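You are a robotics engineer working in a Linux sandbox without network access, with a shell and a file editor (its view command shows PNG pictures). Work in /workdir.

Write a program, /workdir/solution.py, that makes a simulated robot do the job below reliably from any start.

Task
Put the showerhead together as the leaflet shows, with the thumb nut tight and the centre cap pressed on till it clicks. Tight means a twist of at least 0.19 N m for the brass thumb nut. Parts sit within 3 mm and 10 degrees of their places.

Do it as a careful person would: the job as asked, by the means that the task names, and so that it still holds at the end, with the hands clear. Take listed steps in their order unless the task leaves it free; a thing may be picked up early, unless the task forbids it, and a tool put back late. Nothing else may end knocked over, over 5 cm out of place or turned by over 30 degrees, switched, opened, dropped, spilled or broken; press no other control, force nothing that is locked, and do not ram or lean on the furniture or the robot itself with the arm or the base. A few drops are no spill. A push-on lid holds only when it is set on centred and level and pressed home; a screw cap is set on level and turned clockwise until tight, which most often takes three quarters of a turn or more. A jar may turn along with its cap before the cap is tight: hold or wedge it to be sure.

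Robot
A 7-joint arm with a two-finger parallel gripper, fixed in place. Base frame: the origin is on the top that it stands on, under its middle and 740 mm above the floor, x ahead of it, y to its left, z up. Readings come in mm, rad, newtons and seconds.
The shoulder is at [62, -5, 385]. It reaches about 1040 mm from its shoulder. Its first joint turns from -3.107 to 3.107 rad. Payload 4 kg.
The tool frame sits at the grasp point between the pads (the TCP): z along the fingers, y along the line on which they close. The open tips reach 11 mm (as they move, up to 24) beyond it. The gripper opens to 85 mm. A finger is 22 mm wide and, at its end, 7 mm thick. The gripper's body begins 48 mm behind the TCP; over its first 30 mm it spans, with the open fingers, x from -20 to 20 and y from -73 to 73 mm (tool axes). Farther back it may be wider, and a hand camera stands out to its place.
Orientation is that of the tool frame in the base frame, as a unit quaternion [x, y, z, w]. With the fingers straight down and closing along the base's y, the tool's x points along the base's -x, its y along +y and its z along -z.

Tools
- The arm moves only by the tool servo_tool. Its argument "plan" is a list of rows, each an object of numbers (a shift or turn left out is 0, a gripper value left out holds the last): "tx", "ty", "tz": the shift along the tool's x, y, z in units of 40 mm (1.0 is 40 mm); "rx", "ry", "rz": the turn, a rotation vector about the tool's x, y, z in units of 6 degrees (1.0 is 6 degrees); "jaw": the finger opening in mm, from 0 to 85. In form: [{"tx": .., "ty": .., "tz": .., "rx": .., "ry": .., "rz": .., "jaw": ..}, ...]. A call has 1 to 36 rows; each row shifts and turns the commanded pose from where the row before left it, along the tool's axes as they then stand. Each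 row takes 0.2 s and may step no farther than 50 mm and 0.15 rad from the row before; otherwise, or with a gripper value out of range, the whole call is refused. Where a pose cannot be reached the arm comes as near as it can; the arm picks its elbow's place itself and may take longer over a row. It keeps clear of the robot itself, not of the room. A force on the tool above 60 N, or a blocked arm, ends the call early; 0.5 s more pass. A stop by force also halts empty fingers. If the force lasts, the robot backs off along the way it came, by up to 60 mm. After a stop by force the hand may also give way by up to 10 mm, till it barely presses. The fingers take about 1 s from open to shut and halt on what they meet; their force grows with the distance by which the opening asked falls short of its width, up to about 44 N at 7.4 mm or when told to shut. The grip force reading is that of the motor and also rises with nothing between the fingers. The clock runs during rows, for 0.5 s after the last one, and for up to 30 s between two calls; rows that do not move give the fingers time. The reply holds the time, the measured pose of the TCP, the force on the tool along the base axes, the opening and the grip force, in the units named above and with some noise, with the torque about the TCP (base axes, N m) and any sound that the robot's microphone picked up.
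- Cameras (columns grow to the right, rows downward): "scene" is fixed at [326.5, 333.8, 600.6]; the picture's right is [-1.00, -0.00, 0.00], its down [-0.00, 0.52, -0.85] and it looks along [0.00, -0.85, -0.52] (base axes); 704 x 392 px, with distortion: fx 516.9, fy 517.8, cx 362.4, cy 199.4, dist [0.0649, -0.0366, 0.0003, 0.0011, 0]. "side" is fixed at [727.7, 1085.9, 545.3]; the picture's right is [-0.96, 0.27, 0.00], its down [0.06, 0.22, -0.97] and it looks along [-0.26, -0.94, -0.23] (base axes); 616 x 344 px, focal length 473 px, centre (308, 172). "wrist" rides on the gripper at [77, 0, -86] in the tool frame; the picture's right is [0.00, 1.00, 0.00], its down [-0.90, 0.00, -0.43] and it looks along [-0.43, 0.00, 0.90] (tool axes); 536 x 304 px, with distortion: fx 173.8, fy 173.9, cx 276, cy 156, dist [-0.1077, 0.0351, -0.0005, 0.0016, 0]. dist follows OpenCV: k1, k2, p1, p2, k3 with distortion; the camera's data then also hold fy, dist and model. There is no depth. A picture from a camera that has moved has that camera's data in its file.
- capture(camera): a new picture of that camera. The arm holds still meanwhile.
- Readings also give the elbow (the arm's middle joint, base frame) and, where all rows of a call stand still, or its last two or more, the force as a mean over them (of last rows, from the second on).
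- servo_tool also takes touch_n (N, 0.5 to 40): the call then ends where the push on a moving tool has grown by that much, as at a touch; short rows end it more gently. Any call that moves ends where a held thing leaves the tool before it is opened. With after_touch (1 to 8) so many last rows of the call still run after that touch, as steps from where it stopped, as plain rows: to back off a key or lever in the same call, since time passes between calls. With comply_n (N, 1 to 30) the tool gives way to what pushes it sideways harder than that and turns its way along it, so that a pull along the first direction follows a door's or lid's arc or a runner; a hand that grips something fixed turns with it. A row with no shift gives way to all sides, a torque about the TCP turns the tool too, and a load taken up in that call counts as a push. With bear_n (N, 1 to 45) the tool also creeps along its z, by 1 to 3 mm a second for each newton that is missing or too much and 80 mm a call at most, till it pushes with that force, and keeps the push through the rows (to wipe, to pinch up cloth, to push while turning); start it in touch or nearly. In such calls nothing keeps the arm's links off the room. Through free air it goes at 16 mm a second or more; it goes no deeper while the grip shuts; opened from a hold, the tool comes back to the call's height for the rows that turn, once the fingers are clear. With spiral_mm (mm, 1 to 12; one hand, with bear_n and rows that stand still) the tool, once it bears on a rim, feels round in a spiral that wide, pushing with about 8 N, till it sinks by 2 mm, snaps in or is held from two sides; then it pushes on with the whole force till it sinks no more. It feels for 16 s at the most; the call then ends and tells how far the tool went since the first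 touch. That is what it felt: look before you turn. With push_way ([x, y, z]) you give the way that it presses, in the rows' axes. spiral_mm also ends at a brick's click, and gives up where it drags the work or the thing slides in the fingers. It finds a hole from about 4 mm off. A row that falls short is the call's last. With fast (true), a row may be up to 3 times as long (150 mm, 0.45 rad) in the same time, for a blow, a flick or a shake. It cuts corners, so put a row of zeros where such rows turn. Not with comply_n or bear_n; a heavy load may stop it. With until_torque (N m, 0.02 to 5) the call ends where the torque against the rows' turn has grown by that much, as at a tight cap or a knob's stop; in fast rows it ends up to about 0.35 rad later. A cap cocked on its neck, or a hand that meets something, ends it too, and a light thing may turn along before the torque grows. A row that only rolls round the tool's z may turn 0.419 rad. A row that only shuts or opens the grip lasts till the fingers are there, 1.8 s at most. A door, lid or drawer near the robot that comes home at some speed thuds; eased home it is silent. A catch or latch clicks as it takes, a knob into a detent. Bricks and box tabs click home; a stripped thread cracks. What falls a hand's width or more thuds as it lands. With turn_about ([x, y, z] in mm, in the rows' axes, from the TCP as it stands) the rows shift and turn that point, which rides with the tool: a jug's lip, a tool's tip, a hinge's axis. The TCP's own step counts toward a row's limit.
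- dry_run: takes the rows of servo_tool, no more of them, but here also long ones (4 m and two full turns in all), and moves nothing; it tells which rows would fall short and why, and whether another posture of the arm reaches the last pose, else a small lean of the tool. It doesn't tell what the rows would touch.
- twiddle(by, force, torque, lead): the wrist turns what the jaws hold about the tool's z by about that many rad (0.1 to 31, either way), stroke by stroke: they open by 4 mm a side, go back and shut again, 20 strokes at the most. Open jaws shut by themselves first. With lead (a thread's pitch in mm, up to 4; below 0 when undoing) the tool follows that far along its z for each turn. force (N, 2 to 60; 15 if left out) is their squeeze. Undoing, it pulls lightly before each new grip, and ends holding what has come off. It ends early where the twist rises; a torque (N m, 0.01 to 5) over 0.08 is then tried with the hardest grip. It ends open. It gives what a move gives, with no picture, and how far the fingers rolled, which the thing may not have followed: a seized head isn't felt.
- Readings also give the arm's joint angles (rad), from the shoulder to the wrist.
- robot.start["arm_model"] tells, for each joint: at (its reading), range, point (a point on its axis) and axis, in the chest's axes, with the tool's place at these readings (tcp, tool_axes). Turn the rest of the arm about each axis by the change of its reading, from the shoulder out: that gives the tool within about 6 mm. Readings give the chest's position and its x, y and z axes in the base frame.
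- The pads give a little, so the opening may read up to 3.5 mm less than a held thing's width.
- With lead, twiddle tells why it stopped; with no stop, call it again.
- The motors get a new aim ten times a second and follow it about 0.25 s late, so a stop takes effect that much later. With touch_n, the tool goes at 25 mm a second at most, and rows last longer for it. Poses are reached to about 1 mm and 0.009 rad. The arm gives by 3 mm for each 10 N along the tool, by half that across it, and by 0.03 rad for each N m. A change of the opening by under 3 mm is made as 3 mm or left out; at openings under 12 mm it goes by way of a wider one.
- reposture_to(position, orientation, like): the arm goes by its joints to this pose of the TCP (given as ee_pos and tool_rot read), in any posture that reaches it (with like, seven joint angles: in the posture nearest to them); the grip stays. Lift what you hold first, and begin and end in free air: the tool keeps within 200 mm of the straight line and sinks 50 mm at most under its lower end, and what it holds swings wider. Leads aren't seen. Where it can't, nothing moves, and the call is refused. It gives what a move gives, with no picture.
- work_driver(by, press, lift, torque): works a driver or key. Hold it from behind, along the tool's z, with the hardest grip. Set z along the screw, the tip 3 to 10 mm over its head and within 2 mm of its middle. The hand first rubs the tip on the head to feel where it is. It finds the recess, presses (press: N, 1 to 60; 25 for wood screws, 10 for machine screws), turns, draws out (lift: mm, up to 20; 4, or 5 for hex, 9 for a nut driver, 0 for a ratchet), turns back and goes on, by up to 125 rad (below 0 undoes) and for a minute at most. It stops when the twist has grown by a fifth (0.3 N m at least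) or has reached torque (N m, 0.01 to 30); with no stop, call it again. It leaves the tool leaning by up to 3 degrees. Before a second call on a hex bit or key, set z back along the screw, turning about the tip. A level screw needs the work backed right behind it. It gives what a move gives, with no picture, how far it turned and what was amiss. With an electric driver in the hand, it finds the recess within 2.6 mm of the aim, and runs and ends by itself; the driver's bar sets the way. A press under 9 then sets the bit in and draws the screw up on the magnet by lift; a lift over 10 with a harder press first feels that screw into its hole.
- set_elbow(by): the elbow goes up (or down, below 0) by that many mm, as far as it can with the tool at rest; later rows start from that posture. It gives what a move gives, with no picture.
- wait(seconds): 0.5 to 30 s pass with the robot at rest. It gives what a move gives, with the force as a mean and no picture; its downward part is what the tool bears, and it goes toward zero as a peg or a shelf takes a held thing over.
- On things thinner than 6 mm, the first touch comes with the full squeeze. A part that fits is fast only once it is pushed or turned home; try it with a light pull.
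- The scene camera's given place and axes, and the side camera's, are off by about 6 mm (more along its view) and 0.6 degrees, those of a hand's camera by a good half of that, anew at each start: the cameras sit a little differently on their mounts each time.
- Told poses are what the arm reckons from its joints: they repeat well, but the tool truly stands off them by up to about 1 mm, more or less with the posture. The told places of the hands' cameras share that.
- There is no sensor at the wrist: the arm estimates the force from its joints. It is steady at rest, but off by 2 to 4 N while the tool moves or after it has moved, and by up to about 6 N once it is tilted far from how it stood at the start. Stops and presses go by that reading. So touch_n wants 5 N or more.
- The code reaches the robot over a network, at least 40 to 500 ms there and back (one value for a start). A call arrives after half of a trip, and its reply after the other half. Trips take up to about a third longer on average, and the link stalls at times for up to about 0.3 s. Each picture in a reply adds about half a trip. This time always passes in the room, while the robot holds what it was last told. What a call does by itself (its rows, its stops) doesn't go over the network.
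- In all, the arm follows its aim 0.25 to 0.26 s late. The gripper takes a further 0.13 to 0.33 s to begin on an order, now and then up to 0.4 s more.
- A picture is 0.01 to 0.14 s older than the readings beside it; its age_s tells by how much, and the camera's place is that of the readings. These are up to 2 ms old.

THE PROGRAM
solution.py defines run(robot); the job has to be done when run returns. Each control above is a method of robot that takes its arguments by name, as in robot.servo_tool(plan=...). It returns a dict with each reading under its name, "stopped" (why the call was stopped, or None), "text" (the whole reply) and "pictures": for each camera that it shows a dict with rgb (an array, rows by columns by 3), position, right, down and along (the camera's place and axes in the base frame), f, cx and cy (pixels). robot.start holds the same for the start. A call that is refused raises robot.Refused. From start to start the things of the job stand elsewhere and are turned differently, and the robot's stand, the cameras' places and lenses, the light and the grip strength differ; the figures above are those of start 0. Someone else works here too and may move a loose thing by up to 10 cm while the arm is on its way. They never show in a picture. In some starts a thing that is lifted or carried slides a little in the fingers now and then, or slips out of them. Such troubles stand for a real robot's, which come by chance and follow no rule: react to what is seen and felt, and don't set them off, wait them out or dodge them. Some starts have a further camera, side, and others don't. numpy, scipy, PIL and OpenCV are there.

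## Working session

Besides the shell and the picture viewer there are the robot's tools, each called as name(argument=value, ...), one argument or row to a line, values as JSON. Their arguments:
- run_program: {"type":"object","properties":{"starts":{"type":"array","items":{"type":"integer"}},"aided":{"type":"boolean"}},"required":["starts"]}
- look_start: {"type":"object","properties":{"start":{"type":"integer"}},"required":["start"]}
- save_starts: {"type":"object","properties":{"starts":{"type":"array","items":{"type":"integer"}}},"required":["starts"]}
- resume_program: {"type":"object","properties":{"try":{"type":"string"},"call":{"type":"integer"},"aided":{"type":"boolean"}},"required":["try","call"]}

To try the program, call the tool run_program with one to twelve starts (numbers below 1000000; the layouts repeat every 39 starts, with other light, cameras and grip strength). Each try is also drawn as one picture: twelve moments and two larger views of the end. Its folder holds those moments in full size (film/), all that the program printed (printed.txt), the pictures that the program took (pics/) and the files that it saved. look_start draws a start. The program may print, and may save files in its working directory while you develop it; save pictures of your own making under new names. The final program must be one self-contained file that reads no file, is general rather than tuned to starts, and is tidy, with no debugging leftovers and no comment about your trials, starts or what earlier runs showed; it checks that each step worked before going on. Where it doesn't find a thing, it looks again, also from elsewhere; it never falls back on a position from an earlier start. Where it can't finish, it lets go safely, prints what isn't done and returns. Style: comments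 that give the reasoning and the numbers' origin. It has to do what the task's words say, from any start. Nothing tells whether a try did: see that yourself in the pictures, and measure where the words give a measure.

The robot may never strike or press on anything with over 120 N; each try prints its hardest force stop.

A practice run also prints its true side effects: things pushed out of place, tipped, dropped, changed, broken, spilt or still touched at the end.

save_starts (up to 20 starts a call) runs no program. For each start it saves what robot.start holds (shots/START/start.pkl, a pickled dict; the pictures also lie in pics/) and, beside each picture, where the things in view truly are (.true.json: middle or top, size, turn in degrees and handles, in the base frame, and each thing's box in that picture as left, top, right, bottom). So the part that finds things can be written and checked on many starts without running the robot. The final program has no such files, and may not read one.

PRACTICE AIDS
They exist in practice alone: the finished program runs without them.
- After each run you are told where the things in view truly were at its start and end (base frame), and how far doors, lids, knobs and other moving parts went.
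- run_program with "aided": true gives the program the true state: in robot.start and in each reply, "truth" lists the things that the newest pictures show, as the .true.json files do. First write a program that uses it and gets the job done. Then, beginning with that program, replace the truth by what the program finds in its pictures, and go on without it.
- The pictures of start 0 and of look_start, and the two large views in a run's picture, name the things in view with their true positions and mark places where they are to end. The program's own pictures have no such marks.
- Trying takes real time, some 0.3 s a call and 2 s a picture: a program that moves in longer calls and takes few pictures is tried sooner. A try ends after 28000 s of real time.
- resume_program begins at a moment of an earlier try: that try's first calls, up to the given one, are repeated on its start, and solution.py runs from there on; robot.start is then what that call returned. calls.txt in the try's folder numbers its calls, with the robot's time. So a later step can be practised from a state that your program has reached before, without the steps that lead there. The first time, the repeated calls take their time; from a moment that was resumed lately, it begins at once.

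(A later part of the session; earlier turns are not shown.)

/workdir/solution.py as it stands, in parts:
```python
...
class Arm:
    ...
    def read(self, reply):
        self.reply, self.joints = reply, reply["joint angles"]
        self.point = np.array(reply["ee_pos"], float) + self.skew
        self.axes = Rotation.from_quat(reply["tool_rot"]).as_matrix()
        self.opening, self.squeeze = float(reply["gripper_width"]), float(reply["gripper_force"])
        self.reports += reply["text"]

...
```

```bash
cd /workdir; sed -n 1,290p src/p6_job.py
```

```text
# ======== The job

# Poses for measuring the camera's mount: turn from the azimuth (degrees) and distance back from the post (mm).
CALIBRATION = ((0, 60), (-90, 60), (-90, 0), (0, 0), (90, 0), (90, 60))
# Where a part that catches is tried next: mm along and across the hand's yaw, and degrees of twist. The play is about
# 0.7 mm and 5 degrees each way. The fingers centre a part across the hand, so it is mostly off along it.
HOPS = ((0, 0, 0), (-1.2, 0, 0), (1.2, 0, 0), (0, 0, 6), (0, 0, -6), (0, 1, 0), (0, -1, 0), (-2.4, 0, 0), (2.4, 0, 0),
        (-1, 0, 6), (-1, 0, -6), (1, 0, 6), (1, 0, -6), (-3.6, 0, 0), (3.6, 0, 0))
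# Height of the nut's foot where its thread begins, and of the TCP where the hand and what it holds clear the post.
THREAD_START, OVER_POST = 79.1, 130.0
# A part is home when its top is felt within this many mm of its place; the task allows 3.
HOME = 2.0
# Setting a fallen part right may take four attempts in which nothing else goes wrong.
ATTEMPTS = 20


class Job:
    def __init__(self, robot):
        self.arm, self.room = Arm(robot), Room()
        self.cameras = [name for name in robot.start["pictures"] if name != "wrist"]
        self.overviews = [self.arm.view_of(picture, name) for name, picture in robot.start["pictures"].items()]
        for view in self.overviews:
            self.room.add(view)
        self.origin, self.yaw, self.hold = None, None, None
        self.begin_part()

    def begin_part(self):
        """Of the part whose turn it is: whether it may no longer stand as it was laid out, where it was last seen,
        where its top is thought to point (zero: unknown), and the yaws at which it has been gripped."""
        self.astray, self.last_seen, self.top, self.tried = False, [], np.zeros(3), []

    def travel(self, goal, z, jaw=None, step=40.0):
        """By way of height z, or over everything where something tall may stand between here and there."""
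        arm, room = self.arm, self.room
        arm.rise(z)
        route = arm.route(above(goal, max(z, goal.point[2])), 20.0)
        intrusions = [room.intrusion(pose) for pose in [arm.aim, *route]]
        if max(intrusions) > max(intrusions[0], intrusions[-1]) + 30:
            z = HIGH
        arm.travel(goal, z, jaw, step)

    def on_body(self, points):
        """Points in the body's frame."""
        return (points - self.origin) @ turn(UP * self.yaw)

    # ---- Finding things

    def look_at(self, target, z, slants):
        """A picture from the viewpoint that keeps best clear of tall things, or from the next if the arm does not get
        there. The leaflet leans back, so that the hand may reach a little way into its outline."""
        poses = [(self.room.intrusion(pose), pose) for pose in viewpoints(target, z, slants)]
        poses = [(depth / 3 + abs(wrist_turn(pose)) / rad(30) + abs(pose.lean) / rad(4), pose)
                 for depth, pose in poses if depth < 45]
        for _, pose in sorted(poses, key=lambda option: option[0])[:5]:
            with suppress(Miss):
                self.travel(pose, z, jaw=85)
                view = self.arm.look()
                self.room.add(view)
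                return view
        return None

    def survey(self, target, slants=(-15, -15)):
        with suppress(Miss):
            self.arm.unfold()
        return self.look_at(target, HIGH, slants)

    def guesses(self, spot, first=()):
        """Places worth a look: where spot(view) points in the pictures at hand, then in new ones, then all over the
        table, with more pictures from the fixed cameras, for which the arm may have been in the way."""
        visited = list(first)

        def best_of(views):
            places = []
            for _, point, *_ in sorted((found for view in views for found in spot(view)), key=lambda found: -found[0]):
                new = all(np.linalg.norm((point - place)[:2]) > 70 for place in visited)
                if new and len(places) < 2 and self.room.depth(point) < 60:
                    places.append(point)
                    visited.append(point)
            return places

        yield from first
        yield from best_of(self.overviews)
        yield from best_of([self.arm.look(name) for name in self.cameras])
        for number, place in enumerate(self.room.lookouts(visited[0] if visited else self.arm.point)):
            yield place
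            if number % 3 == 0:
                yield from best_of([self.arm.look(name) for name in self.cameras])

    def find_body(self):
        """Find the body, and on its cradle measure how the wrist camera sits on its mount."""
        for guess in self.guesses(lambda view: spot_body(view, ARM_AXIS, 950)):
            view = self.survey(guess)
            for _, point, yaw in spot_body(view, guess, 400) if view else []:
                fit = fit_outlines([view], cradle_outlines, upright, [*point[:2], yaw], [30, 30, 0.2], [10, 6, 3, 2])
                if fit.share > 0.6 and self.room.depth(point) < 0 and self.calibrate(view, fit.values):
                    self.overviews.append(view)
                    return
        raise Trouble("the body was not found")

    def calibrate(self, first, values):
        """The cradle stands still while the hand turns over it, so a fit to all views also gives the camera's mount."""
        post, views = at_height(values, 0.0), [first]
        for degrees, back in CALIBRATION:
            yaw = azimuth(post) + rad(degrees)
            pose = Pose(at_height(post - back * heading(yaw), OVER_POST), yaw, 0.0)
            if self.room.intrusion(pose) < 45:
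                with suppress(Miss):
                    self.travel(pose, OVER_POST)
                    views.append(self.arm.look())

        def place(values):
            for view in views:
                view.remount(values[3:])
            return upright(values)

        fit = fit_outlines(views, body_outlines, place, [*values, *np.zeros(6)],
                           [10, 10, 0.1, 3, 3, 4, 0.006, 0.006, 0.006], [7, 5, 3, 2, 2])
        if fit.share < 0.7 or len(views) < 4:
            return False
        self.origin, self.yaw, self.arm.mount = at_height(fit.values, 0.0), fit.values[2], fit.values[3:]
        return True

    def spot(self, view, part, middle, half, depth=-5.0):
        """Body and leaflet share their colours with the parts, so what is spotted there does not count."""
        return [(score, point) for score, point in spot_part(view, part, middle, half, self.astray)
                if off_body(self.on_body(point)) > 0 and self.room.depth(point) < depth]

    def close_in(self, part, point):
        """A view from straight above what was spotted at this point, its score there, and its place."""
        for _ in range(3):
            view = self.look_at(point, LOW, (-20, 3))
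            found = self.spot(view, part, point, 150) if view else []
            if not found:
                break
            if np.linalg.norm((found[0][1] - point)[:2]) < 25:
                return view, *found[0]
            point = found[0][1]
        return None, 0.0, point

    def locate(self, part):
        """The part's middle, the way that its top points, and the views of it. It is measured from straight above,
        where neither its height nor the blur of its outline shifts it."""
        # A part that has not come with a second grip is lower than it looked.
        rests = {0.0, part.rest} if len(self.tried) < 2 else {0.0}
        for guess in self.guesses(lambda view: self.spot(view, part, ARM_AXIS, 950, math.inf), self.last_seen):
            high = self.survey(guess)
            for _, point in self.spot(high, part, guess, 290)[:2] if high else []:
                low, score, point = self.close_in(part, point)
                middle, top = lie_of(low, part, point, rests) if low else (None, None)
                if top is not None or (self.astray and score > (0.65 if part is PLATE else 0.45)):
                    self.last_seen = [middle]
                    self.overviews[len(self.cameras) + 2:] = [high]
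                    return middle, top, [high, low]
        if self.astray:
            raise Trouble(f"the {part.name} was not found")
        self.astray = True
        return self.locate(part)

    # ---- Taking a part

    def choose_grip(self, part, poses, crowded):
        """The grip that is least crowded, then least leaning, then easiest on the wrist, and unlike those tried."""
        options = [(crowded(pose) + self.room.intrusion(pose, free_opening(part)) / 5
                    + abs(pose.lean) / rad(4) + abs(wrist_turn(pose)) / rad(60)
                    + sum(8 * max(math.cos(2 * (pose.yaw - old)), 0) for old in self.tried), pose) for pose in poses]
        if not options:
            raise Trouble(f"the {part.name} is out of reach")
        return min(options, key=lambda option: option[0])[1]

    def approach(self, part, pose):
        self.tried.append(pose.yaw)
        self.travel(pose, LOW, jaw=free_opening(part))

    def fetch(self, part):
        """Find the part, see from close by that it is still there, and take it."""
        earlier = self.last_seen
        middle, top, views = self.locate(part)
        # Only a standing cup and the mat show which end is their top.
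        if top is not None and top @ self.top < -0.5 and not (part in (*HOLLOWS, MAT) and top[2]):
            top = -top
        if top is None or top[2] < 0.5:
            self.set_right(part, middle, top, views)
            raise Miss(f"the {part.name} had fallen over")
        foot = middle - part.height / 2 * UP
        shape, yaws = part, YAWS
        if part is MAT and foot[2] < 2.5:
            shape, yaws = NOZZLES, quarter_heading(views[-1], part, foot)[0] + YAWS[::9]
        pose = self.choose_grip(shape, grips(shape, foot, yaws), crowding(views, part, foot))
        self.approach(shape, raised(pose, 45))
        view = self.arm.look()
        fit = fit_part(view, part, foot)
        # What is found at the same place twice has not been moved, even if it looks odd from close by.
        twice = any(np.linalg.norm(middle - place) < 4 for place in earlier)
        if (fit.share < 0.4 or np.linalg.norm(fit.values - foot) > 4) and not twice:
            self.tried.pop()
            raise Miss(f"the {part.name} is no longer where it was")
        self.grip(shape, foot, pose)
        quarter = quarter_heading(view, part, foot)[0] if part in (MAT, PLATE) else 0.0
        self.hold = self.hold._replace(part=part, quarter=quarter - pose.yaw)

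    def grip(self, part, foot, pose, clear=30.0):
        """Take the part and lift it gently. One that is astray may rest on something; it is taken all the same, but
        then it is not known how it sits in the fingers."""
        arm = self.arm
        arm.move(raised(pose, clear), step=15)
        untouched, self.astray = not self.astray, True
        early = not arm.sink(pose, step=5) and arm.point[2] > pose.point[2] + 2
        if early and untouched:
            raise Miss(f"the fingers met something at the {part.name}")
        if early:
            arm.go(raised(arm.aim, 1.0 + tip_reach(grip_width(part)) - tip_reach(arm.opening)))
        elif abs(arm.point[2] - pose.point[2]) > 0.7:
            arm.go(raised(arm.aim, 0.7 * (pose.point[2] - arm.point[2])))
        arm.reports = ""
        arm.set_jaw(part.jaw)
        self.hold = Hold(part, (foot - arm.point) @ arm.axes * [1, 0, 1], pose.lean, arm.opening, 0.0)
        # Something that does not come with a pull of 25 N is not a loose part.
        lifted = raised(arm.aim, 15)
        if self.holding():
            arm.go(lifted, step=5, touch_n=25.0)
        if not self.holding() or arm.point[2] < lifted.point[2] - 4:
            self.release()
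            raise Miss(f"the {part.name} is not between the fingers")
        # The rubber parts squash, so that their width tells nothing.
        if early or part.name not in (SEAL.name, MAT.name) and abs(self.hold.width - 2 * part.radius) > 3.5:
            self.hold = self.hold._replace(lean=0.0)
            raise Miss(f"the {part.name} sits askew in the fingers")

    def holding(self):
        """Fingers that are spread inside the seal fold at any touch, so that their opening tells nothing. Otherwise
        what is much narrower or wider than the part is something else, such as a peg or rail of the rack."""
        arm, hold = self.arm, self.hold
        if hold is None or arm.reported("left the tool"):
            return False
        least = hold.width - 3 if hold.part in PARTS and hold.part is not MAT else 0.0
        most = 2 * math.hypot(hold.part.radius, hold.part.height / 2) + 3
        return hold.part is SEAL or (max(least, 0.7 * hold.part.radius) < arm.opening < most and arm.squeeze > 0.5)

    def release(self):
        arm, part = self.arm, self.hold.part
        self.hold = None
        if part is SEAL:
            # Closing fingers reach further, so the hand first makes room for that.
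            arm.go(raised(arm.aim, 1.5))
            arm.set_jaw(free_opening(part) + 2)
        else:
            arm.set_jaw(min(max(arm.opening, 2 * part.radius) + 10, 85))
        arm.go(raised(arm.aim, 15), step=6)
        arm.rise(OVER_POST)

    def set_down(self, place, yaw, z):
        """Carry the held part at height z to a place, or as far as the arm gets, and lower it until it rests."""
        arm, pose, top = self.arm, carrying(self.hold, place, yaw), self.top @ self.arm.axes
        with suppress(Miss):
            self.travel(raised(pose, max(25.0, z - pose.point[2])), z, step=25)
        if self.holding():
            arm.sink(raised(arm.aim, pose.point[2] - 25 - arm.aim.point[2]), push=6.0)
        self.last_seen, self.top = [at_height(arm.point + arm.axes @ self.hold.foot, 0.0)], arm.axes @ top
        self.release()

    def put_down(self):
        """Set a part that is still in the hand down on bare table; one that is not is looked for below the hand."""
        if self.holding():
            self.set_down(*self.room.spare_place(self.hold, self.arm.point), OVER_POST + 10)
        elif self.hold:
            # Fingers that lose their part close on whatever comes next, such as the post.
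            self.last_seen, self.top = [at_height(self.arm.point, 0.0)], np.zeros(3)
            self.release()
        self.arm.rise(LOW)

    # ---- Rescuing a part that has fallen

    def set_right(self, part, middle, top, views):
        """Tip a fallen part's top up by a quarter turn. Where there is no room for that, or where the part lies askew,
        it is only taken up, to be set down on bare table. A flat one on its edge is set down aslant, to topple."""
        arm, foot = self.arm, at_height(middle, 0.0)
        lying = top is not None and not top[2]
        topples = lying and part in (MAT, PLATE)
        self.top = np.zeros(3) if top is None or topples else top
        ways = [math.atan2(top[1], top[0])] if lying else YAWS
        shape = fallen(part) if top is None or part is SEAL else part._replace(
            depth=1.0, height=2 * part.radius if lying else part.height)
        after = part.height / 2 if lying else part.radius
        swings = ((math.pi, FLIPPING),) if part is MAT else ((0.0, TIPPING), (math.pi, TIPPING[::-1]))
        # The mat is so flat that it has to be held near a corner of the pads.
        tippings = [tipping_grip(part, middle, way + about, leans, 17.5 if part is MAT else after)
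                    for way in ways for about, leans in swings
                    if self.top.any() and self.room.lets_tip(shape, foot, way + about)]
```

```bash
cd /workdir; sed -n 291,560p src/p6_job.py
```

```text
        plain = list(grips(shape, foot, [ways[0], ways[0] + math.pi] if lying else YAWS))
        if not tippings + plain:
            # Far out, the hand has to lean outwards. The fingers then take the part's ends, or turn it as they close.
            shape = fallen(part)._replace(radius=max(part.radius, part.height / 2))
            plain = grips(shape, foot)
        if part is SEAL:
            # The fingers have to go down astride a rail that the seal has fallen over.
            rail, way = rail_within(views[-1], foot)
            tippings, plain = [], grips(part, (foot + rail) / 2, way + YAWS[::18])
        pose = self.choose_grip(shape, tippings or plain, crowding(views, shape, foot))
        self.approach(shape, raised(pose._replace(lean=pose.lean / 2) if tippings else pose, 90))
        self.grip(shape, foot, pose, clear=shape.height + 13 if tippings else 60.0)
        if tippings:
            lean, held = sum(swings[0][1]) - pose.lean, self.hold.foot + middle[2] * arm.axes[2]
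            self.hold = self.hold._replace(lean=lean, foot=held - after * tool_axes(0.0, lean)[2])
            self.set_down(foot, pose.yaw, 0.0)
            arm.move(arm.aim._replace(lean=0.0))
        elif top is not None:
            self.room.vacate(foot, part.radius + 15)
            self.hold = self.hold._replace(lean=pose.lean + rad(30) * topples)

    def newcomer(self, part, before):
        """What has appeared on the body or against it since that picture, which may lie any way and mirror anything:
        about where its foot is, the heading of its long axis and its stretch, or None."""
        self.travel(before.pose, HIGH, jaw=85)
        after = self.arm.look()
        plan, change = novelty(before, after, self.origin)
        size = math.hypot(part.radius, part.height / 2) + 2
        # The place that the part was taken from has changed too, but shows only rack or table.
        change *= 1 - plan.of("ground" if part.rest else "table")
        if part is LIMITER:
            # It is as dark as its socket, but nothing else is green.
            change = plan.of("green")
        points = self.on_body(plan.points)
        close = off_body(points) < part.radius
        if part.rest:
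            close &= plan.ring(plan.of("oak"), 0, size + 10) < 0.15
        # What the chrome handle mirrors changes by itself. Of the parts, the plate on edge covers least: 200 square mm.
        area = math.pi * size ** 2 * plan.ring(change * ((abs(points[..., 1]) > 14) | (points[..., 0] < 37)), 0, size)
        found = plan.peaks(area * close, 3 * part.radius + 30, size, most=1)
        if not found:
            return None
        point = found[0][1]
        for _ in range(3):
            point, way, stretch = blob_of(plan, change * (np.linalg.norm(plan.points - point, axis=-1) < size + 6))
        if part is SEAL:
            # The head mirrors the seal, which shifts the middle of what has changed, but not the ring itself.
            for _, point, _ in plan.peaks(plan.ring(change, 23, 30) * close, 0.7, size, most=1):
                stretch = 0.0
        floor = stack_under(part) if np.linalg.norm((point - self.origin)[:2]) < 30 else 0.0
        sight = point - after.position
        return at_height(point + sight * (floor + part.height / 2 + 10 - point[2]) / sight[2], floor), way, stretch

    def seems_home(self, part, before):
        """Whether a part that has left the hand may have fallen into its place, or the seal anywhere round the post."""
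        found = before and self.newcomer(part, before)
        return bool(found) and np.linalg.norm((found[0] - self.seat_of(part))[:2]) < (18 if part is SEAL else 6)

    def clear_body(self, part, before):
        """Take the part off the body, if it lies there, and set it down on bare table. However a round part leans, its
        level diameter is the long axis of its outline, and the fingers close along that."""
        shape, openings = fallen(part), (free_opening(part), 16.0 if part is SEAL else 2 * part.radius)
        for _ in range(6):
            found = self.newcomer(part, before)
            if found is None:
                return True
            foot, way, stretch = found

            def crowded(pose):
                points = self.on_body(np.vstack([hand_points(pose, opening) for opening in openings]))
                on_limiter = (np.linalg.norm((points - SOCKET)[:, :2], axis=1) < 9) & (points[:, 2] < 50)
                return (2.0 * (in_body(points, stack_under(part)) | (on_limiter & (part is not LIMITER))).sum()
                        + 0.3 * np.linalg.norm((pose.point - foot)[:2])
                        + 60 * stretch * math.cos(pose.yaw - way) ** 2 * (part is not LIMITER))

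            poses = [pose._replace(point=pose.point + aside * heading(pose.yaw))
                     for pose in grips(shape, foot, YAWS[::2]) for aside in (0, -4, 4, -8, 8)]
            pose = self.choose_grip(shape, poses, crowded)
            with suppress(Miss):
                self.approach(shape, above(pose, OVER_POST))
                self.grip(shape, foot, pose, clear=OVER_POST - pose.point[2])
            self.put_down()
        return False

    # ---- Fitting it

    def seat_of(self, part):
        return at_height(self.origin + (SOCKET[0] * heading(self.yaw) if part is LIMITER else 0.0), part.seat)

    def placing_yaw(self):
        """Of the yaws that suit the held part, the reachable one that is easiest on the wrist."""
        hold = self.hold
        if hold.part is LIMITER:
            # The wide side of the grip goes towards the handle, as far as the wrist can turn.
            outward = azimuth(self.origin)
            return outward + np.clip(wrap(self.yaw + math.pi * (hold.lean > 0) - outward), -rad(168), rad(168))
        if hold.part is SEAL:
            # The fingers stand inside the ring, to either side of the limiter.
            yaws = self.yaw + np.radians([0, 180])
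        elif hold.part in (MAT, PLATE):
            yaws = self.yaw - hold.quarter + np.radians([0, 90, 180, 270])
        else:
            yaws = YAWS
        poses = [carrying(hold, self.seat_of(hold.part), yaw) for yaw in yaws]
        return min(poses, key=lambda pose: abs(wrist_turn(pose)) + 10 * (not reachable(pose))
                   + self.room.intrusion(pose) / 30).yaw

    def bring(self):
        """Carry the held part to just above the post."""
        pose = carrying(self.hold, at_height(self.seat_of(self.hold.part), POST_TOP + 10), self.placing_yaw())
        self.travel(pose, pose.point[2], step=30)

    def feel_down(self, seat, yaw, caught=None):
        """Lower the held part towards its seat. Where it catches, lift it a little and try beside that place; where it
        then goes further and catches again, begin anew from there. Returns how far above the seat it ends."""
        arm, hold = self.arm, self.hold
        for along, across, twist in HOPS[caught is not None:]:
            if twist and hold.part not in (MAT, PLATE):
                continue
            place = seat + turn(UP * yaw) @ [along, across, 0]
            pose = carrying(hold, place, yaw + rad(twist))
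            if caught is not None:
                arm.go(raised(arm.aim, 2.0))
            arm.go(pose._replace(point=at_height(pose.point, arm.aim.point[2])))
            if self.holding():
                # The rubber mat is a push fit on the post's square and takes about 10 N.
                arm.sink(raised(pose, -6), push=16.0 if hold.part is MAT else 8.0)
            if not self.holding():
                raise Miss(f"the {hold.part.name} slipped out")
            gap = (arm.point + arm.axes @ hold.foot - seat)[2]
            if gap < hold.part.near:
                return gap
            if caught is not None and gap < caught - 2:
                return self.feel_down(place, pose.yaw, gap)
            caught = gap if caught is None else caught
        return gap

    def lower(self):
        """Thread the held part down the post until it rests on its seat, and let it go."""
        part = self.hold.part
        seat = at_height(self.seat_of(part), THREAD_START if part is NUT else part.seat)
        gap = self.feel_down(seat, self.placing_yaw())
        if gap > part.slack:
            raise Miss(f"the {part.name} does not go down to its seat")
        if part is NUT and gap < -3:
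            # The nut looks the same both ways, but only the right way up does it take the thread.
            self.top = -UP
            raise Miss("the thumb nut is upside down")
        if part is CAP:
            self.arm.sink(raised(self.arm.aim, -16), push=22.0, step=2.0)
        self.release()

    def hover(self, point, degrees, opening):
        """Bring the hand above a point, at this angle to the handle or half a turn from it, whichever is nearer.
        Returns the pose that puts the finger tips at the point."""
        pose = min((tips_at(point, self.yaw + rad(degrees + about), 0.0, opening) for about in (0, 180)),
                   key=lambda pose: abs(wrap(pose.yaw - self.arm.aim.yaw)) + 10 * (not reachable(pose)))
        self.travel(above(pose, OVER_POST), OVER_POST, jaw=opening)
        return pose

    def feel_top(self, part, push):
        """Press the part home with the finger tips; returns how far its top then stands above where it belongs. The
        limp seal may be only partly in its groove, so it is felt twice, crosswise."""
        arm, excesses = self.arm, []
        top = self.seat_of(part) + part.height * UP + (6.5 * heading(self.yaw) if part is LIMITER else 0.0)
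        for degrees in (45, -45) if part is SEAL else (0,):
            arm.sink(raised(self.hover(top, degrees, part.feel), -12), push)
            excesses.append(arm.point[2] - tip_reach(arm.opening) - top[2])
            arm.rise(OVER_POST + 5)
        return max(excesses, key=abs)

    def centre_seal(self):
        """Shove a seal that lies beside its groove into it, with fingers that close to just its width, from three
        sides. The hand rises as they close, so that the tips stay 2 mm above the handle."""
        arm, level = self.arm, at_height(self.origin, 40.0)
        for degrees in (60, 0, -60):
            pose = self.hover(level, degrees, 85.0)
            if arm.sink(raised(pose, 1.0)):
                for opening in (76.0, 67.0, 2 * SEAL.radius):
                    arm.go(tips_at(level, pose.yaw, 0.0, opening))
                    arm.set_jaw(opening)
                arm.set_jaw(70)
            arm.rise(OVER_POST + 5)

    def screw_down(self, undo_first):
        """Run the nut down its thread in slow strokes, which end where the twist has grown past the 0.19 N m asked.

        The twist that the arm reads wanders by nearly as much, so that a few stops prove nothing: the nut is tight when
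        six strokes in a row stop at once. A weak grip slips at about 0.25 N m and so stops only now and then. There,
        three stops count that come after the thread's six turns (39 rad) and one more, in case it caught late."""
        arm, stroke, turned, prompt, late = self.arm, 3.6, 0.0, 0, 0
        pose = tips_at(at_height(self.origin, NUT.seat + 4), azimuth(self.origin) + stroke / 2, 0.0, 2 * NUT.radius)
        first = pose._replace(yaw=pose.yaw - stroke) if undo_first else pose
        self.travel(above(first, OVER_POST), OVER_POST, jaw=38)
        arm.sink(first)
        for number in range(-1 if undo_first else 0, 32):
            arm.set_jaw(0)
            if abs(arm.opening - 2 * NUT.radius) > 3:
                arm.set_jaw(38)
                raise Miss("the thumb nut is not on the post")
            if number < 0:
                arm.roll(-stroke)
                continue
            # A light push downwards makes the thread catch.
            arm.go(raised(arm.aim, -1.0))
            stopped = not arm.roll(stroke, step=0.1, until_torque=0.25 if turned < 50 else 0.2)
            angle = wrap(pose.yaw - arm.aim.yaw - stroke / 2) + stroke / 2
            turned += angle
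            prompt, late = prompt + 1 if angle < 0.8 else 0, late + (stopped and turned > 46)
            arm.set_jaw(38)
            if prompt == 6 or late == 3:
                break
            arm.roll(-angle)
            arm.move(pose)
        arm.rise(OVER_POST)
        return prompt == 6 or late == 3

    def fit(self, part):
        """Put one part in its place, and make sure that it is there."""
        self.begin_part()
        # The cap snaps on at about 10 N.
        arm, on_head, excess, push = self.arm, False, 0.0, 25.0 if part is CAP else 10.0
        before = self.survey(self.origin, (-20, 3))
        for _ in range(ATTEMPTS):
            try:
                # The seal is easier to shove into its groove than to take off the head again.
                slipped = not self.holding() and (self.hold is not None or part is SEAL and self.astray)
                self.put_down()
                if not (on_head or slipped and self.seems_home(part, before)):
                    if self.astray and before and not self.clear_body(part, before):
                        before = None
                    self.fetch(part)
                    self.bring()
                    self.lower()
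                tight = part is not NUT or self.screw_down(on_head and excess > HOME)
                excess = self.feel_top(part, push)
                if excess > HOME:
                    if part is SEAL:
                        self.centre_seal()
                    self.feel_top(part, push + 8)
                if abs(excess) > HOME:
                    excess = self.feel_top(part, push)
                if abs(excess) < HOME and tight and (part is not CAP or arm.reported("snap", "click")):
                    return
                on_head, self.last_seen = part is NUT, [self.origin]
            except Miss:
                on_head = False
        raise Trouble(f"the {part.name} could not be fitted")


def run(robot):
    job, todo = Job(robot), list(PARTS)
    try:
        job.find_body()
        while todo:
            job.fit(todo[0])
            todo.pop(0)
        print("The showerhead is put together.")
    except (Trouble, robot.Refused) as trouble:
        print(f"Stopped: {trouble}. Not fitted: {', '.join(part.name for part in todo)}.")
    try:
        job.put_down()
        job.arm.rise(HIGH)
    except (Trouble, robot.Refused) as trouble:
        print(f"The hand could not be withdrawn: {trouble}.")
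```

```bash
cd /workdir; cat src/p*.py > solution.py; python3 -c "import ast;ast.parse(open('solution.py').read())"; python3 -m pyflakes solution.py; awk 'length>120' solution.py; grep -n "truth\|open(\|pickle\|trace\|imwrite" solution.py; wc solution.py; md5sum solution.py; cp solution.py dev/final_a.py
```

```text
 1560 10973 82211 solution.py
5473c6be5d62ca1fd18e1809839b5250  solution.py
python3.13: No module named pyflakes
```

run_program(
  starts=[236,237,238,239,240,241,242,243,244,245,246,247],
)

```text
start 236: the program ran to its end; ended at 704 s after 342 calls; force stops 0; side effects: none; picture: runs/077_start236/film.png
truly, at the start (base frame, mm): green flow limiter middle [108.0, -489.0, 10.0], turned 130.0 degrees; black seal middle [160.0, -719.0, 20.0], turned 166.0 degrees; orange rotor middle [226.0, -358.0, 5.0], turned 105.0 degrees; white spray chamber middle [42.0, -462.0, 11.0], turned 86.0 degrees; blue nozzle mat middle [236.0, -738.0, 25.0], turned -174.0 degrees; chrome face plate middle [311.0, -758.0, 22.0], turned 151.0 degrees; brass thumb nut middle [202.0, -490.0, 5.0], turned 108.0 degrees; white centre cap middle [-51.0, -381.0, 7.0], turned -12.0 degrees
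truly, at the end (base frame, mm): green flow limiter middle [197.0, -569.0, 41.0], turned 122.0 degrees; black seal middle [212.0, -566.0, 39.0], turned -125.0 degrees; orange rotor middle [213.0, -566.0, 55.0], turned 95.0 degrees; white spray chamber middle [212.0, -566.0, 53.0], turned 125.0 degrees; blue nozzle mat middle [212.0, -566.0, 68.0], turned -172.0 degrees; chrome face plate middle [212.0, -566.0, 70.0], turned -172.0 degrees; brass thumb nut middle [212.0, -566.0, 77.0], turned 57.0 degrees; white centre cap middle [212.0, -566.0, 90.0], turned 18.0 degrees; oak peg board middle [236.0, -738.0, 13.0], turned 166.0 degrees; leaflet middle [29.0, -886.0, 133.0], turned 125.0 degrees
The showerhead is put together.

start 237: the program ran to its end; ended at 651 s after 348 calls; force stops 0; side effects: none; picture: runs/077_start237/film.png
truly, at the start (base frame, mm): green flow limiter middle [406.0, -453.0, 10.0], turned 119.0 degrees; black seal middle [308.0, -583.0, 20.0], turned 146.0 degrees; orange rotor middle [518.0, -592.0, 5.0], turned -90.0 degrees; white spray chamber middle [75.0, -258.0, 11.0], turned 36.0 degrees; blue nozzle mat middle [373.0, -627.0, 25.0], turned 166.0 degrees; chrome face plate middle [437.0, -671.0, 22.0], turned 131.0 degrees; brass thumb nut middle [175.0, -370.0, 5.0], turned 173.0 degrees; white centre cap middle [393.0, -341.0, 7.0], turned 0.0 degrees
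truly, at the end (base frame, mm): green flow limiter middle [303.0, -462.0, 41.0], turned -27.0 degrees; black seal middle [318.0, -459.0, 39.0], turned 161.0 degrees; orange rotor middle [319.0, -459.0, 55.0], turned -109.0 degrees; white spray chamber middle [318.0, -460.0, 53.0], turned 63.0 degrees; blue nozzle mat middle [318.0, -459.0, 68.0], turned -175.0 degrees; chrome face plate middle [319.0, -459.0, 70.0], turned 98.0 degrees; brass thumb nut middle [318.0, -459.0, 77.0], turned 108.0 degrees; white centre cap middle [318.0, -459.0, 90.0], turned -15.0 degrees; oak peg board middle [373.0, -627.0, 13.0], turned 146.0 degrees; leaflet middle [29.0, -655.0, 133.0], turned 156.0 degrees
The showerhead is put together.

start 238: the program ran to its end; ended at 591 s after 319 calls; force stops 0; side effects: none; picture: runs/077_start238/film.png
truly, at the start (base frame, mm): green flow limiter middle [293.0, -359.0, 10.0], turned -73.0 degrees; black seal middle [358.0, -602.0, 20.0], turned 120.0 degrees; orange rotor middle [489.0, -548.0, 5.0], turned 133.0 degrees; white spray chamber middle [388.0, -352.0, 11.0], turned 114.0 degrees; blue nozzle mat middle [397.0, -669.0, 25.0], turned 140.0 degrees; chrome face plate middle [436.0, -737.0, 22.0], turned 105.0 degrees; brass thumb nut middle [208.0, -365.0, 5.0], turned 54.0 degrees; white centre cap middle [114.0, -313.0, 7.0], turned 27.0 degrees
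truly, at the end (base frame, mm): black seal middle [318.0, -460.0, 39.0], turned 149.0 degrees; orange rotor middle [319.0, -460.0, 55.0], turned 123.0 degrees; white spray chamber middle [319.0, -459.0, 53.0], turned 103.0 degrees; blue nozzle mat middle [318.0, -459.0, 68.0], turned 100.0 degrees; chrome face plate middle [318.0, -459.0, 70.0], turned 100.0 degrees; brass thumb nut middle [318.0, -459.0, 77.0], turned -16.0 degrees; white centre cap middle [318.0, -459.0, 90.0], turned 46.0 degrees; oak peg board middle [397.0, -669.0, 13.0], turned 120.0 degrees; leaflet middle [35.0, -691.0, 133.0], turned 131.0 degrees
The showerhead is put together.

start 239: the program ran to its end; ended at 1023 s after 480 calls; force stops 0; side effects: none; picture: runs/077_start239/film.png
truly, at the start (base frame, mm): green flow limiter middle [535.0, -560.0, 10.0], turned -165.0 degrees; black seal middle [411.0, -623.0, 20.0], turned 133.0 degrees; orange rotor middle [167.0, -621.0, 5.0], turned -103.0 degrees; white spray chamber middle [362.0, -283.0, 11.0], turned 63.0 degrees; blue nozzle mat middle [464.0, -680.0, 25.0], turned 153.0 degrees; chrome face plate middle [517.0, -737.0, 22.0], turned 118.0 degrees; brass thumb nut middle [240.0, -351.0, 5.0], turned 77.0 degrees; white centre cap middle [418.0, -415.0, 7.0], turned 20.0 degrees
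truly, at the end (base frame, mm): green flow limiter middle [303.0, -463.0, 41.0], turned -104.0 degrees; black seal middle [318.0, -459.0, 39.0], turned -127.0 degrees; orange rotor middle [318.0, -460.0, 55.0], turned -153.0 degrees; white spray chamber middle [318.0, -460.0, 53.0], turned 67.0 degrees; blue nozzle mat middle [318.0, -459.0, 68.0], turned 93.0 degrees; chrome face plate middle [318.0, -459.0, 70.0], turned 94.0 degrees; brass thumb nut middle [318.0, -459.0, 77.0], turned 18.0 degrees; white centre cap middle [318.0, -459.0, 90.0], turned -15.0 degrees; oak peg board middle [455.0, -677.0, 13.0], turned 133.0 degrees; leaflet middle [11.0, -684.0, 133.0], turned 139.0 degrees
The showerhead is put together.

start 240: the program ran to its end; ended at 639 s after 322 calls; force stops 0; side effects: none; picture: runs/077_start240/film.png
truly, at the start (base frame, mm): green flow limiter middle [283.0, -318.0, 10.0], turned 60.0 degrees; black seal middle [244.0, -513.0, 20.0], turned 136.0 degrees; orange rotor middle [373.0, -267.0, 5.0], turned 54.0 degrees; white spray chamber middle [46.0, -278.0, 11.0], turned 59.0 degrees; blue nozzle mat middle [300.0, -567.0, 25.0], turned 156.0 degrees; chrome face plate middle [356.0, -621.0, 22.0], turned 121.0 degrees; brass thumb nut middle [170.0, -296.0, 5.0], turned -146.0 degrees; white centre cap middle [339.0, -355.0, 7.0], turned -87.0 degrees
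truly, at the end (base frame, mm): green flow limiter middle [232.0, -391.0, 41.0], turned -147.0 degrees; black seal middle [247.0, -389.0, 39.0], turned 161.0 degrees; orange rotor middle [248.0, -389.0, 55.0], turned 29.0 degrees; white spray chamber middle [248.0, -389.0, 53.0], turned 94.0 degrees; blue nozzle mat middle [248.0, -389.0, 68.0], turned -174.0 degrees; chrome face plate middle [248.0, -389.0, 70.0], turned 97.0 degrees; brass thumb nut middle [248.0, -389.0, 77.0], turned 142.0 degrees; white centre cap middle [248.0, -389.0, 90.0], turned -111.0 degrees; oak peg board middle [300.0, -567.0, 13.0], turned 136.0 degrees; leaflet middle [28.0, -674.0, 133.0], turned 119.0 degrees
The showerhead is put together.

start 241: the program ran to its end; ended at 636 s after 357 calls; force stops 0; side effects: none; picture: runs/077_start241/film.png
truly, at the start (base frame, mm): green flow limiter middle [219.0, -329.0, 10.0], turned -128.0 degrees; black seal middle [391.0, -639.0, 20.0], turned 113.0 degrees; orange rotor middle [123.0, -633.0, 5.0], turned 67.0 degrees; white spray chamber middle [56.0, -395.0, 11.0], turned -12.0 degrees; blue nozzle mat middle [421.0, -711.0, 25.0], turned 133.0 degrees; chrome face plate middle [452.0, -783.0, 22.0], turned 98.0 degrees; brass thumb nut middle [176.0, -422.0, 5.0], turned 98.0 degrees; white centre cap middle [106.0, -318.0, 7.0], turned -31.0 degrees
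truly, at the end (base frame, mm): green flow limiter middle [232.0, -534.0, 41.0], turned 126.0 degrees; black seal middle [247.0, -530.0, 39.0], turned 142.0 degrees; orange rotor middle [247.0, -531.0, 55.0], turned 57.0 degrees; white spray chamber middle [248.0, -530.0, 53.0], turned 6.0 degrees; blue nozzle mat middle [248.0, -530.0, 68.0], turned 94.0 degrees; chrome face plate middle [248.0, -530.0, 70.0], turned 94.0 degrees; brass thumb nut middle [248.0, -530.0, 77.0], turned 17.0 degrees; white centre cap middle [248.0, -530.0, 90.0], turned -24.0 degrees; oak peg board middle [421.0, -711.0, 13.0], turned 113.0 degrees; leaflet middle [-48.0, -741.0, 133.0], turned 148.0 degrees
The showerhead is put together.

start 242: the program ran to its end; ended at 765 s after 380 calls; force stops 0; side effects: none; picture: runs/077_start242/film.png
truly, at the start (base frame, mm): green flow limiter middle [344.0, -662.0, 10.0], turned -36.0 degrees; black seal middle [402.0, -555.0, 20.0], turned 143.0 degrees; orange rotor middle [562.0, -543.0, 5.0], turned 6.0 degrees; white spray chamber middle [332.0, -306.0, 11.0], turned 96.0 degrees; blue nozzle mat middle [464.0, -602.0, 25.0], turned 163.0 degrees; chrome face plate middle [526.0, -649.0, 22.0], turned 128.0 degrees; brass thumb nut middle [132.0, -384.0, 5.0], turned 64.0 degrees; white centre cap middle [87.0, -361.0, 7.0], turned -70.0 degrees; kitchen roll middle [-325.0, -325.0, 115.0], turned 135.0 degrees; leaflet middle [204.0, -725.0, 133.0], turned 137.0 degrees
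truly, at the end (base frame, mm): black seal middle [354.0, -424.0, 39.0], turned 157.0 degrees; orange rotor middle [354.0, -424.0, 55.0], turned -6.0 degrees; white spray chamber middle [354.0, -424.0, 53.0], turned 76.0 degrees; blue nozzle mat middle [354.0, -424.0, 68.0], turned -173.0 degrees; chrome face plate middle [354.0, -424.0, 70.0], turned 101.0 degrees; brass thumb nut middle [354.0, -424.0, 77.0], turned -5.0 degrees; white centre cap middle [354.0, -424.0, 90.0], turned -40.0 degrees; oak peg board middle [464.0, -602.0, 13.0], turned 143.0 degrees; leaflet middle [201.0, -730.0, 133.0], turned 137.0 degrees
The showerhead is put together.

start 243: the program ran to its end; ended at 610 s after 326 calls; force stops 0; side effects: none; picture: runs/077_start243/film.png
truly, at the start (base frame, mm): green flow limiter middle [204.0, -230.0, 10.0], turned -110.0 degrees; black seal middle [370.0, -511.0, 20.0], turned 157.0 degrees; orange rotor middle [191.0, -482.0, 5.0], turned 76.0 degrees; white spray chamber middle [108.0, -176.0, 11.0], turned 10.0 degrees; blue nozzle mat middle [441.0, -542.0, 25.0], turned 177.0 degrees; chrome face plate middle [513.0, -572.0, 22.0], turned 142.0 degrees; brass thumb nut middle [90.0, -305.0, 5.0], turned 159.0 degrees; white centre cap middle [309.0, -248.0, 7.0], turned -152.0 degrees
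truly, at the end (base frame, mm): green flow limiter middle [267.0, -356.0, 41.0], turned -155.0 degrees; black seal middle [283.0, -353.0, 39.0], turned -124.0 degrees; orange rotor middle [283.0, -354.0, 55.0], turned 93.0 degrees; white spray chamber middle [283.0, -353.0, 53.0], turned 24.0 degrees; blue nozzle mat middle [283.0, -353.0, 68.0], turned -173.0 degrees; chrome face plate middle [283.0, -353.0, 70.0], turned 98.0 degrees; brass thumb nut middle [283.0, -353.0, 77.0], turned 177.0 degrees; white centre cap middle [283.0, -353.0, 90.0], turned -165.0 degrees; oak peg board middle [441.0, -541.0, 13.0], turned 157.0 degrees; leaflet middle [-21.0, -572.0, 133.0], turned 147.0 degrees
The showerhead is put together.

start 244: the program ran to its end; ended at 718 s after 330 calls; force stops 0; side effects: none; picture: runs/077_start244/film.png
truly, at the start (base frame, mm): green flow limiter middle [440.0, -476.0, 10.0], turned -144.0 degrees; black seal middle [404.0, -550.0, 20.0], turned 126.0 degrees; orange rotor middle [375.0, -364.0, 5.0], turned -80.0 degrees; white spray chamber middle [25.0, -399.0, 11.0], turned -123.0 degrees; blue nozzle mat middle [450.0, -613.0, 25.0], turned 146.0 degrees; chrome face plate middle [495.0, -676.0, 22.0], turned 111.0 degrees; brass thumb nut middle [167.0, -351.0, 5.0], turned 75.0 degrees; white centre cap middle [232.0, -367.0, 7.0], turned -33.0 degrees; leaflet middle [144.0, -755.0, 133.0], turned 153.0 degrees
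truly, at the end (base frame, mm): green flow limiter middle [303.0, -463.0, 41.0], turned 102.0 degrees; black seal middle [318.0, -460.0, 39.0], turned -129.0 degrees; orange rotor middle [319.0, -460.0, 55.0], turned -85.0 degrees; white spray chamber middle [318.0, -459.0, 53.0], turned -89.0 degrees; blue nozzle mat middle [318.0, -459.0, 68.0], turned -173.0 degrees; chrome face plate middle [318.0, -460.0, 70.0], turned 97.0 degrees; brass thumb nut middle [318.0, -459.0, 77.0], turned 23.0 degrees; white centre cap middle [318.0, -459.0, 90.0], turned -73.0 degrees; oak peg board middle [450.0, -613.0, 13.0], turned 126.0 degrees; leaflet middle [144.0, -755.0, 133.0], turned 153.0 degrees
The showerhead is put together.

start 245: the program ran to its end; ended at 747 s after 367 calls; force stops 0; side effects: none; picture: runs/077_start245/film.png
truly, at the start (base frame, mm): green flow limiter middle [217.0, -375.0, 10.0], turned -140.0 degrees; black seal middle [197.0, -603.0, 20.0], turned 167.0 degrees; orange rotor middle [356.0, -460.0, 5.0], turned 174.0 degrees; white spray chamber middle [-1.0, -268.0, 11.0], turned 157.0 degrees; blue nozzle mat middle [273.0, -621.0, 25.0], turned -173.0 degrees; chrome face plate middle [349.0, -638.0, 22.0], turned 152.0 degrees; brass thumb nut middle [91.0, -541.0, 5.0], turned 50.0 degrees; white centre cap middle [122.0, -329.0, 7.0], turned -68.0 degrees; leaflet middle [5.0, -732.0, 133.0], turned 143.0 degrees; oak peg board middle [273.0, -621.0, 13.0], turned 167.0 degrees
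truly, at the end (base frame, mm): green flow limiter middle [126.0, -427.0, 41.0], turned 54.0 degrees; black seal middle [141.0, -424.0, 39.0], turned -79.0 degrees; orange rotor middle [142.0, -424.0, 55.0], turned 149.0 degrees; white spray chamber middle [141.0, -424.0, 53.0], turned -138.0 degrees; blue nozzle mat middle [142.0, -424.0, 68.0], turned -170.0 degrees; chrome face plate middle [142.0, -424.0, 70.0], turned 92.0 degrees; brass thumb nut middle [142.0, -424.0, 77.0], turned 99.0 degrees; white centre cap middle [142.0, -424.0, 90.0], turned -123.0 degrees; oak peg board middle [273.0, -621.0, 13.0], turned 167.0 degrees; leaflet middle [5.0, -732.0, 133.0], turned 143.0 degrees
The showerhead is put together.

start 246: the program ran to its end; ended at 674 s after 351 calls; force stops 0; side effects: none; picture: runs/077_start246/film.png
truly, at the start (base frame, mm): green flow limiter middle [458.0, -166.0, 10.0], turned -135.0 degrees; black seal middle [698.0, -200.0, 20.0], turned 152.0 degrees; orange rotor middle [669.0, -87.0, 5.0], turned -75.0 degrees; white spray chamber middle [590.0, -324.0, 11.0], turned -167.0 degrees; blue nozzle mat middle [767.0, -236.0, 25.0], turned 172.0 degrees; chrome face plate middle [836.0, -272.0, 22.0], turned 137.0 degrees; brass thumb nut middle [275.0, -405.0, 5.0], turned 37.0 degrees; white centre cap middle [391.0, -374.0, 7.0], turned 18.0 degrees; leaflet middle [627.0, -545.0, 133.0], turned 178.0 degrees
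truly, at the end (base frame, mm): green flow limiter middle [541.0, -213.0, 41.0], turned 72.0 degrees; black seal middle [549.0, -200.0, 39.0], turned -87.0 degrees; orange rotor middle [550.0, -201.0, 55.0], turned -85.0 degrees; white spray chamber middle [550.0, -200.0, 53.0], turned 163.0 degrees; blue nozzle mat middle [550.0, -200.0, 68.0], turned 139.0 degrees; chrome face plate middle [550.0, -200.0, 70.0], turned 139.0 degrees; brass thumb nut middle [550.0, -200.0, 77.0], turned 46.0 degrees; white centre cap middle [550.0, -200.0, 90.0], turned 115.0 degrees; oak peg board middle [767.0, -236.0, 13.0], turned 152.0 degrees; leaflet middle [627.0, -545.0, 133.0], turned 178.0 degrees
The showerhead is put together.

start 247: the program ran to its end; ended at 575 s after 330 calls; force stops 0; side effects: none; picture: runs/077_start247/film.png
truly, at the start (base frame, mm): green flow limiter middle [737.0, 129.0, 10.0], turned -39.0 degrees; black seal middle [383.0, 323.0, 20.0], turned -14.0 degrees; orange rotor middle [456.0, 229.0, 5.0], turned -60.0 degrees; white spray chamber middle [823.0, 409.0, 11.0], turned -22.0 degrees; blue nozzle mat middle [307.0, 342.0, 25.0], turned 6.0 degrees; chrome face plate middle [231.0, 361.0, 22.0], turned -29.0 degrees; brass thumb nut middle [566.0, 394.0, 5.0], turned -119.0 degrees; white centre cap middle [666.0, 168.0, 7.0], turned 131.0 degrees; oak peg board middle [307.0, 342.0, 13.0], turned -14.0 degrees; leaflet middle [486.0, 557.0, 133.0], turned -3.0 degrees
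truly, at the end (base frame, mm): green flow limiter middle [559.0, 263.0, 41.0], turned 9.0 degrees; black seal middle [550.0, 250.0, 39.0], turned 16.0 degrees; orange rotor middle [550.0, 250.0, 55.0], turned -90.0 degrees; white spray chamber middle [550.0, 250.0, 53.0], turned -23.0 degrees; blue nozzle mat middle [550.0, 250.0, 68.0], turned -36.0 degrees; chrome face plate middle [550.0, 250.0, 70.0], turned -36.0 degrees; brass thumb nut middle [550.0, 250.0, 77.0], turned -78.0 degrees; white centre cap middle [550.0, 250.0, 90.0], turned 139.0 degrees; leaflet middle [486.0, 557.0, 133.0], turned -3.0 degrees; oak peg board middle [307.0, 342.0, 13.0], turned -14.0 degrees
The showerhead is put together.
```

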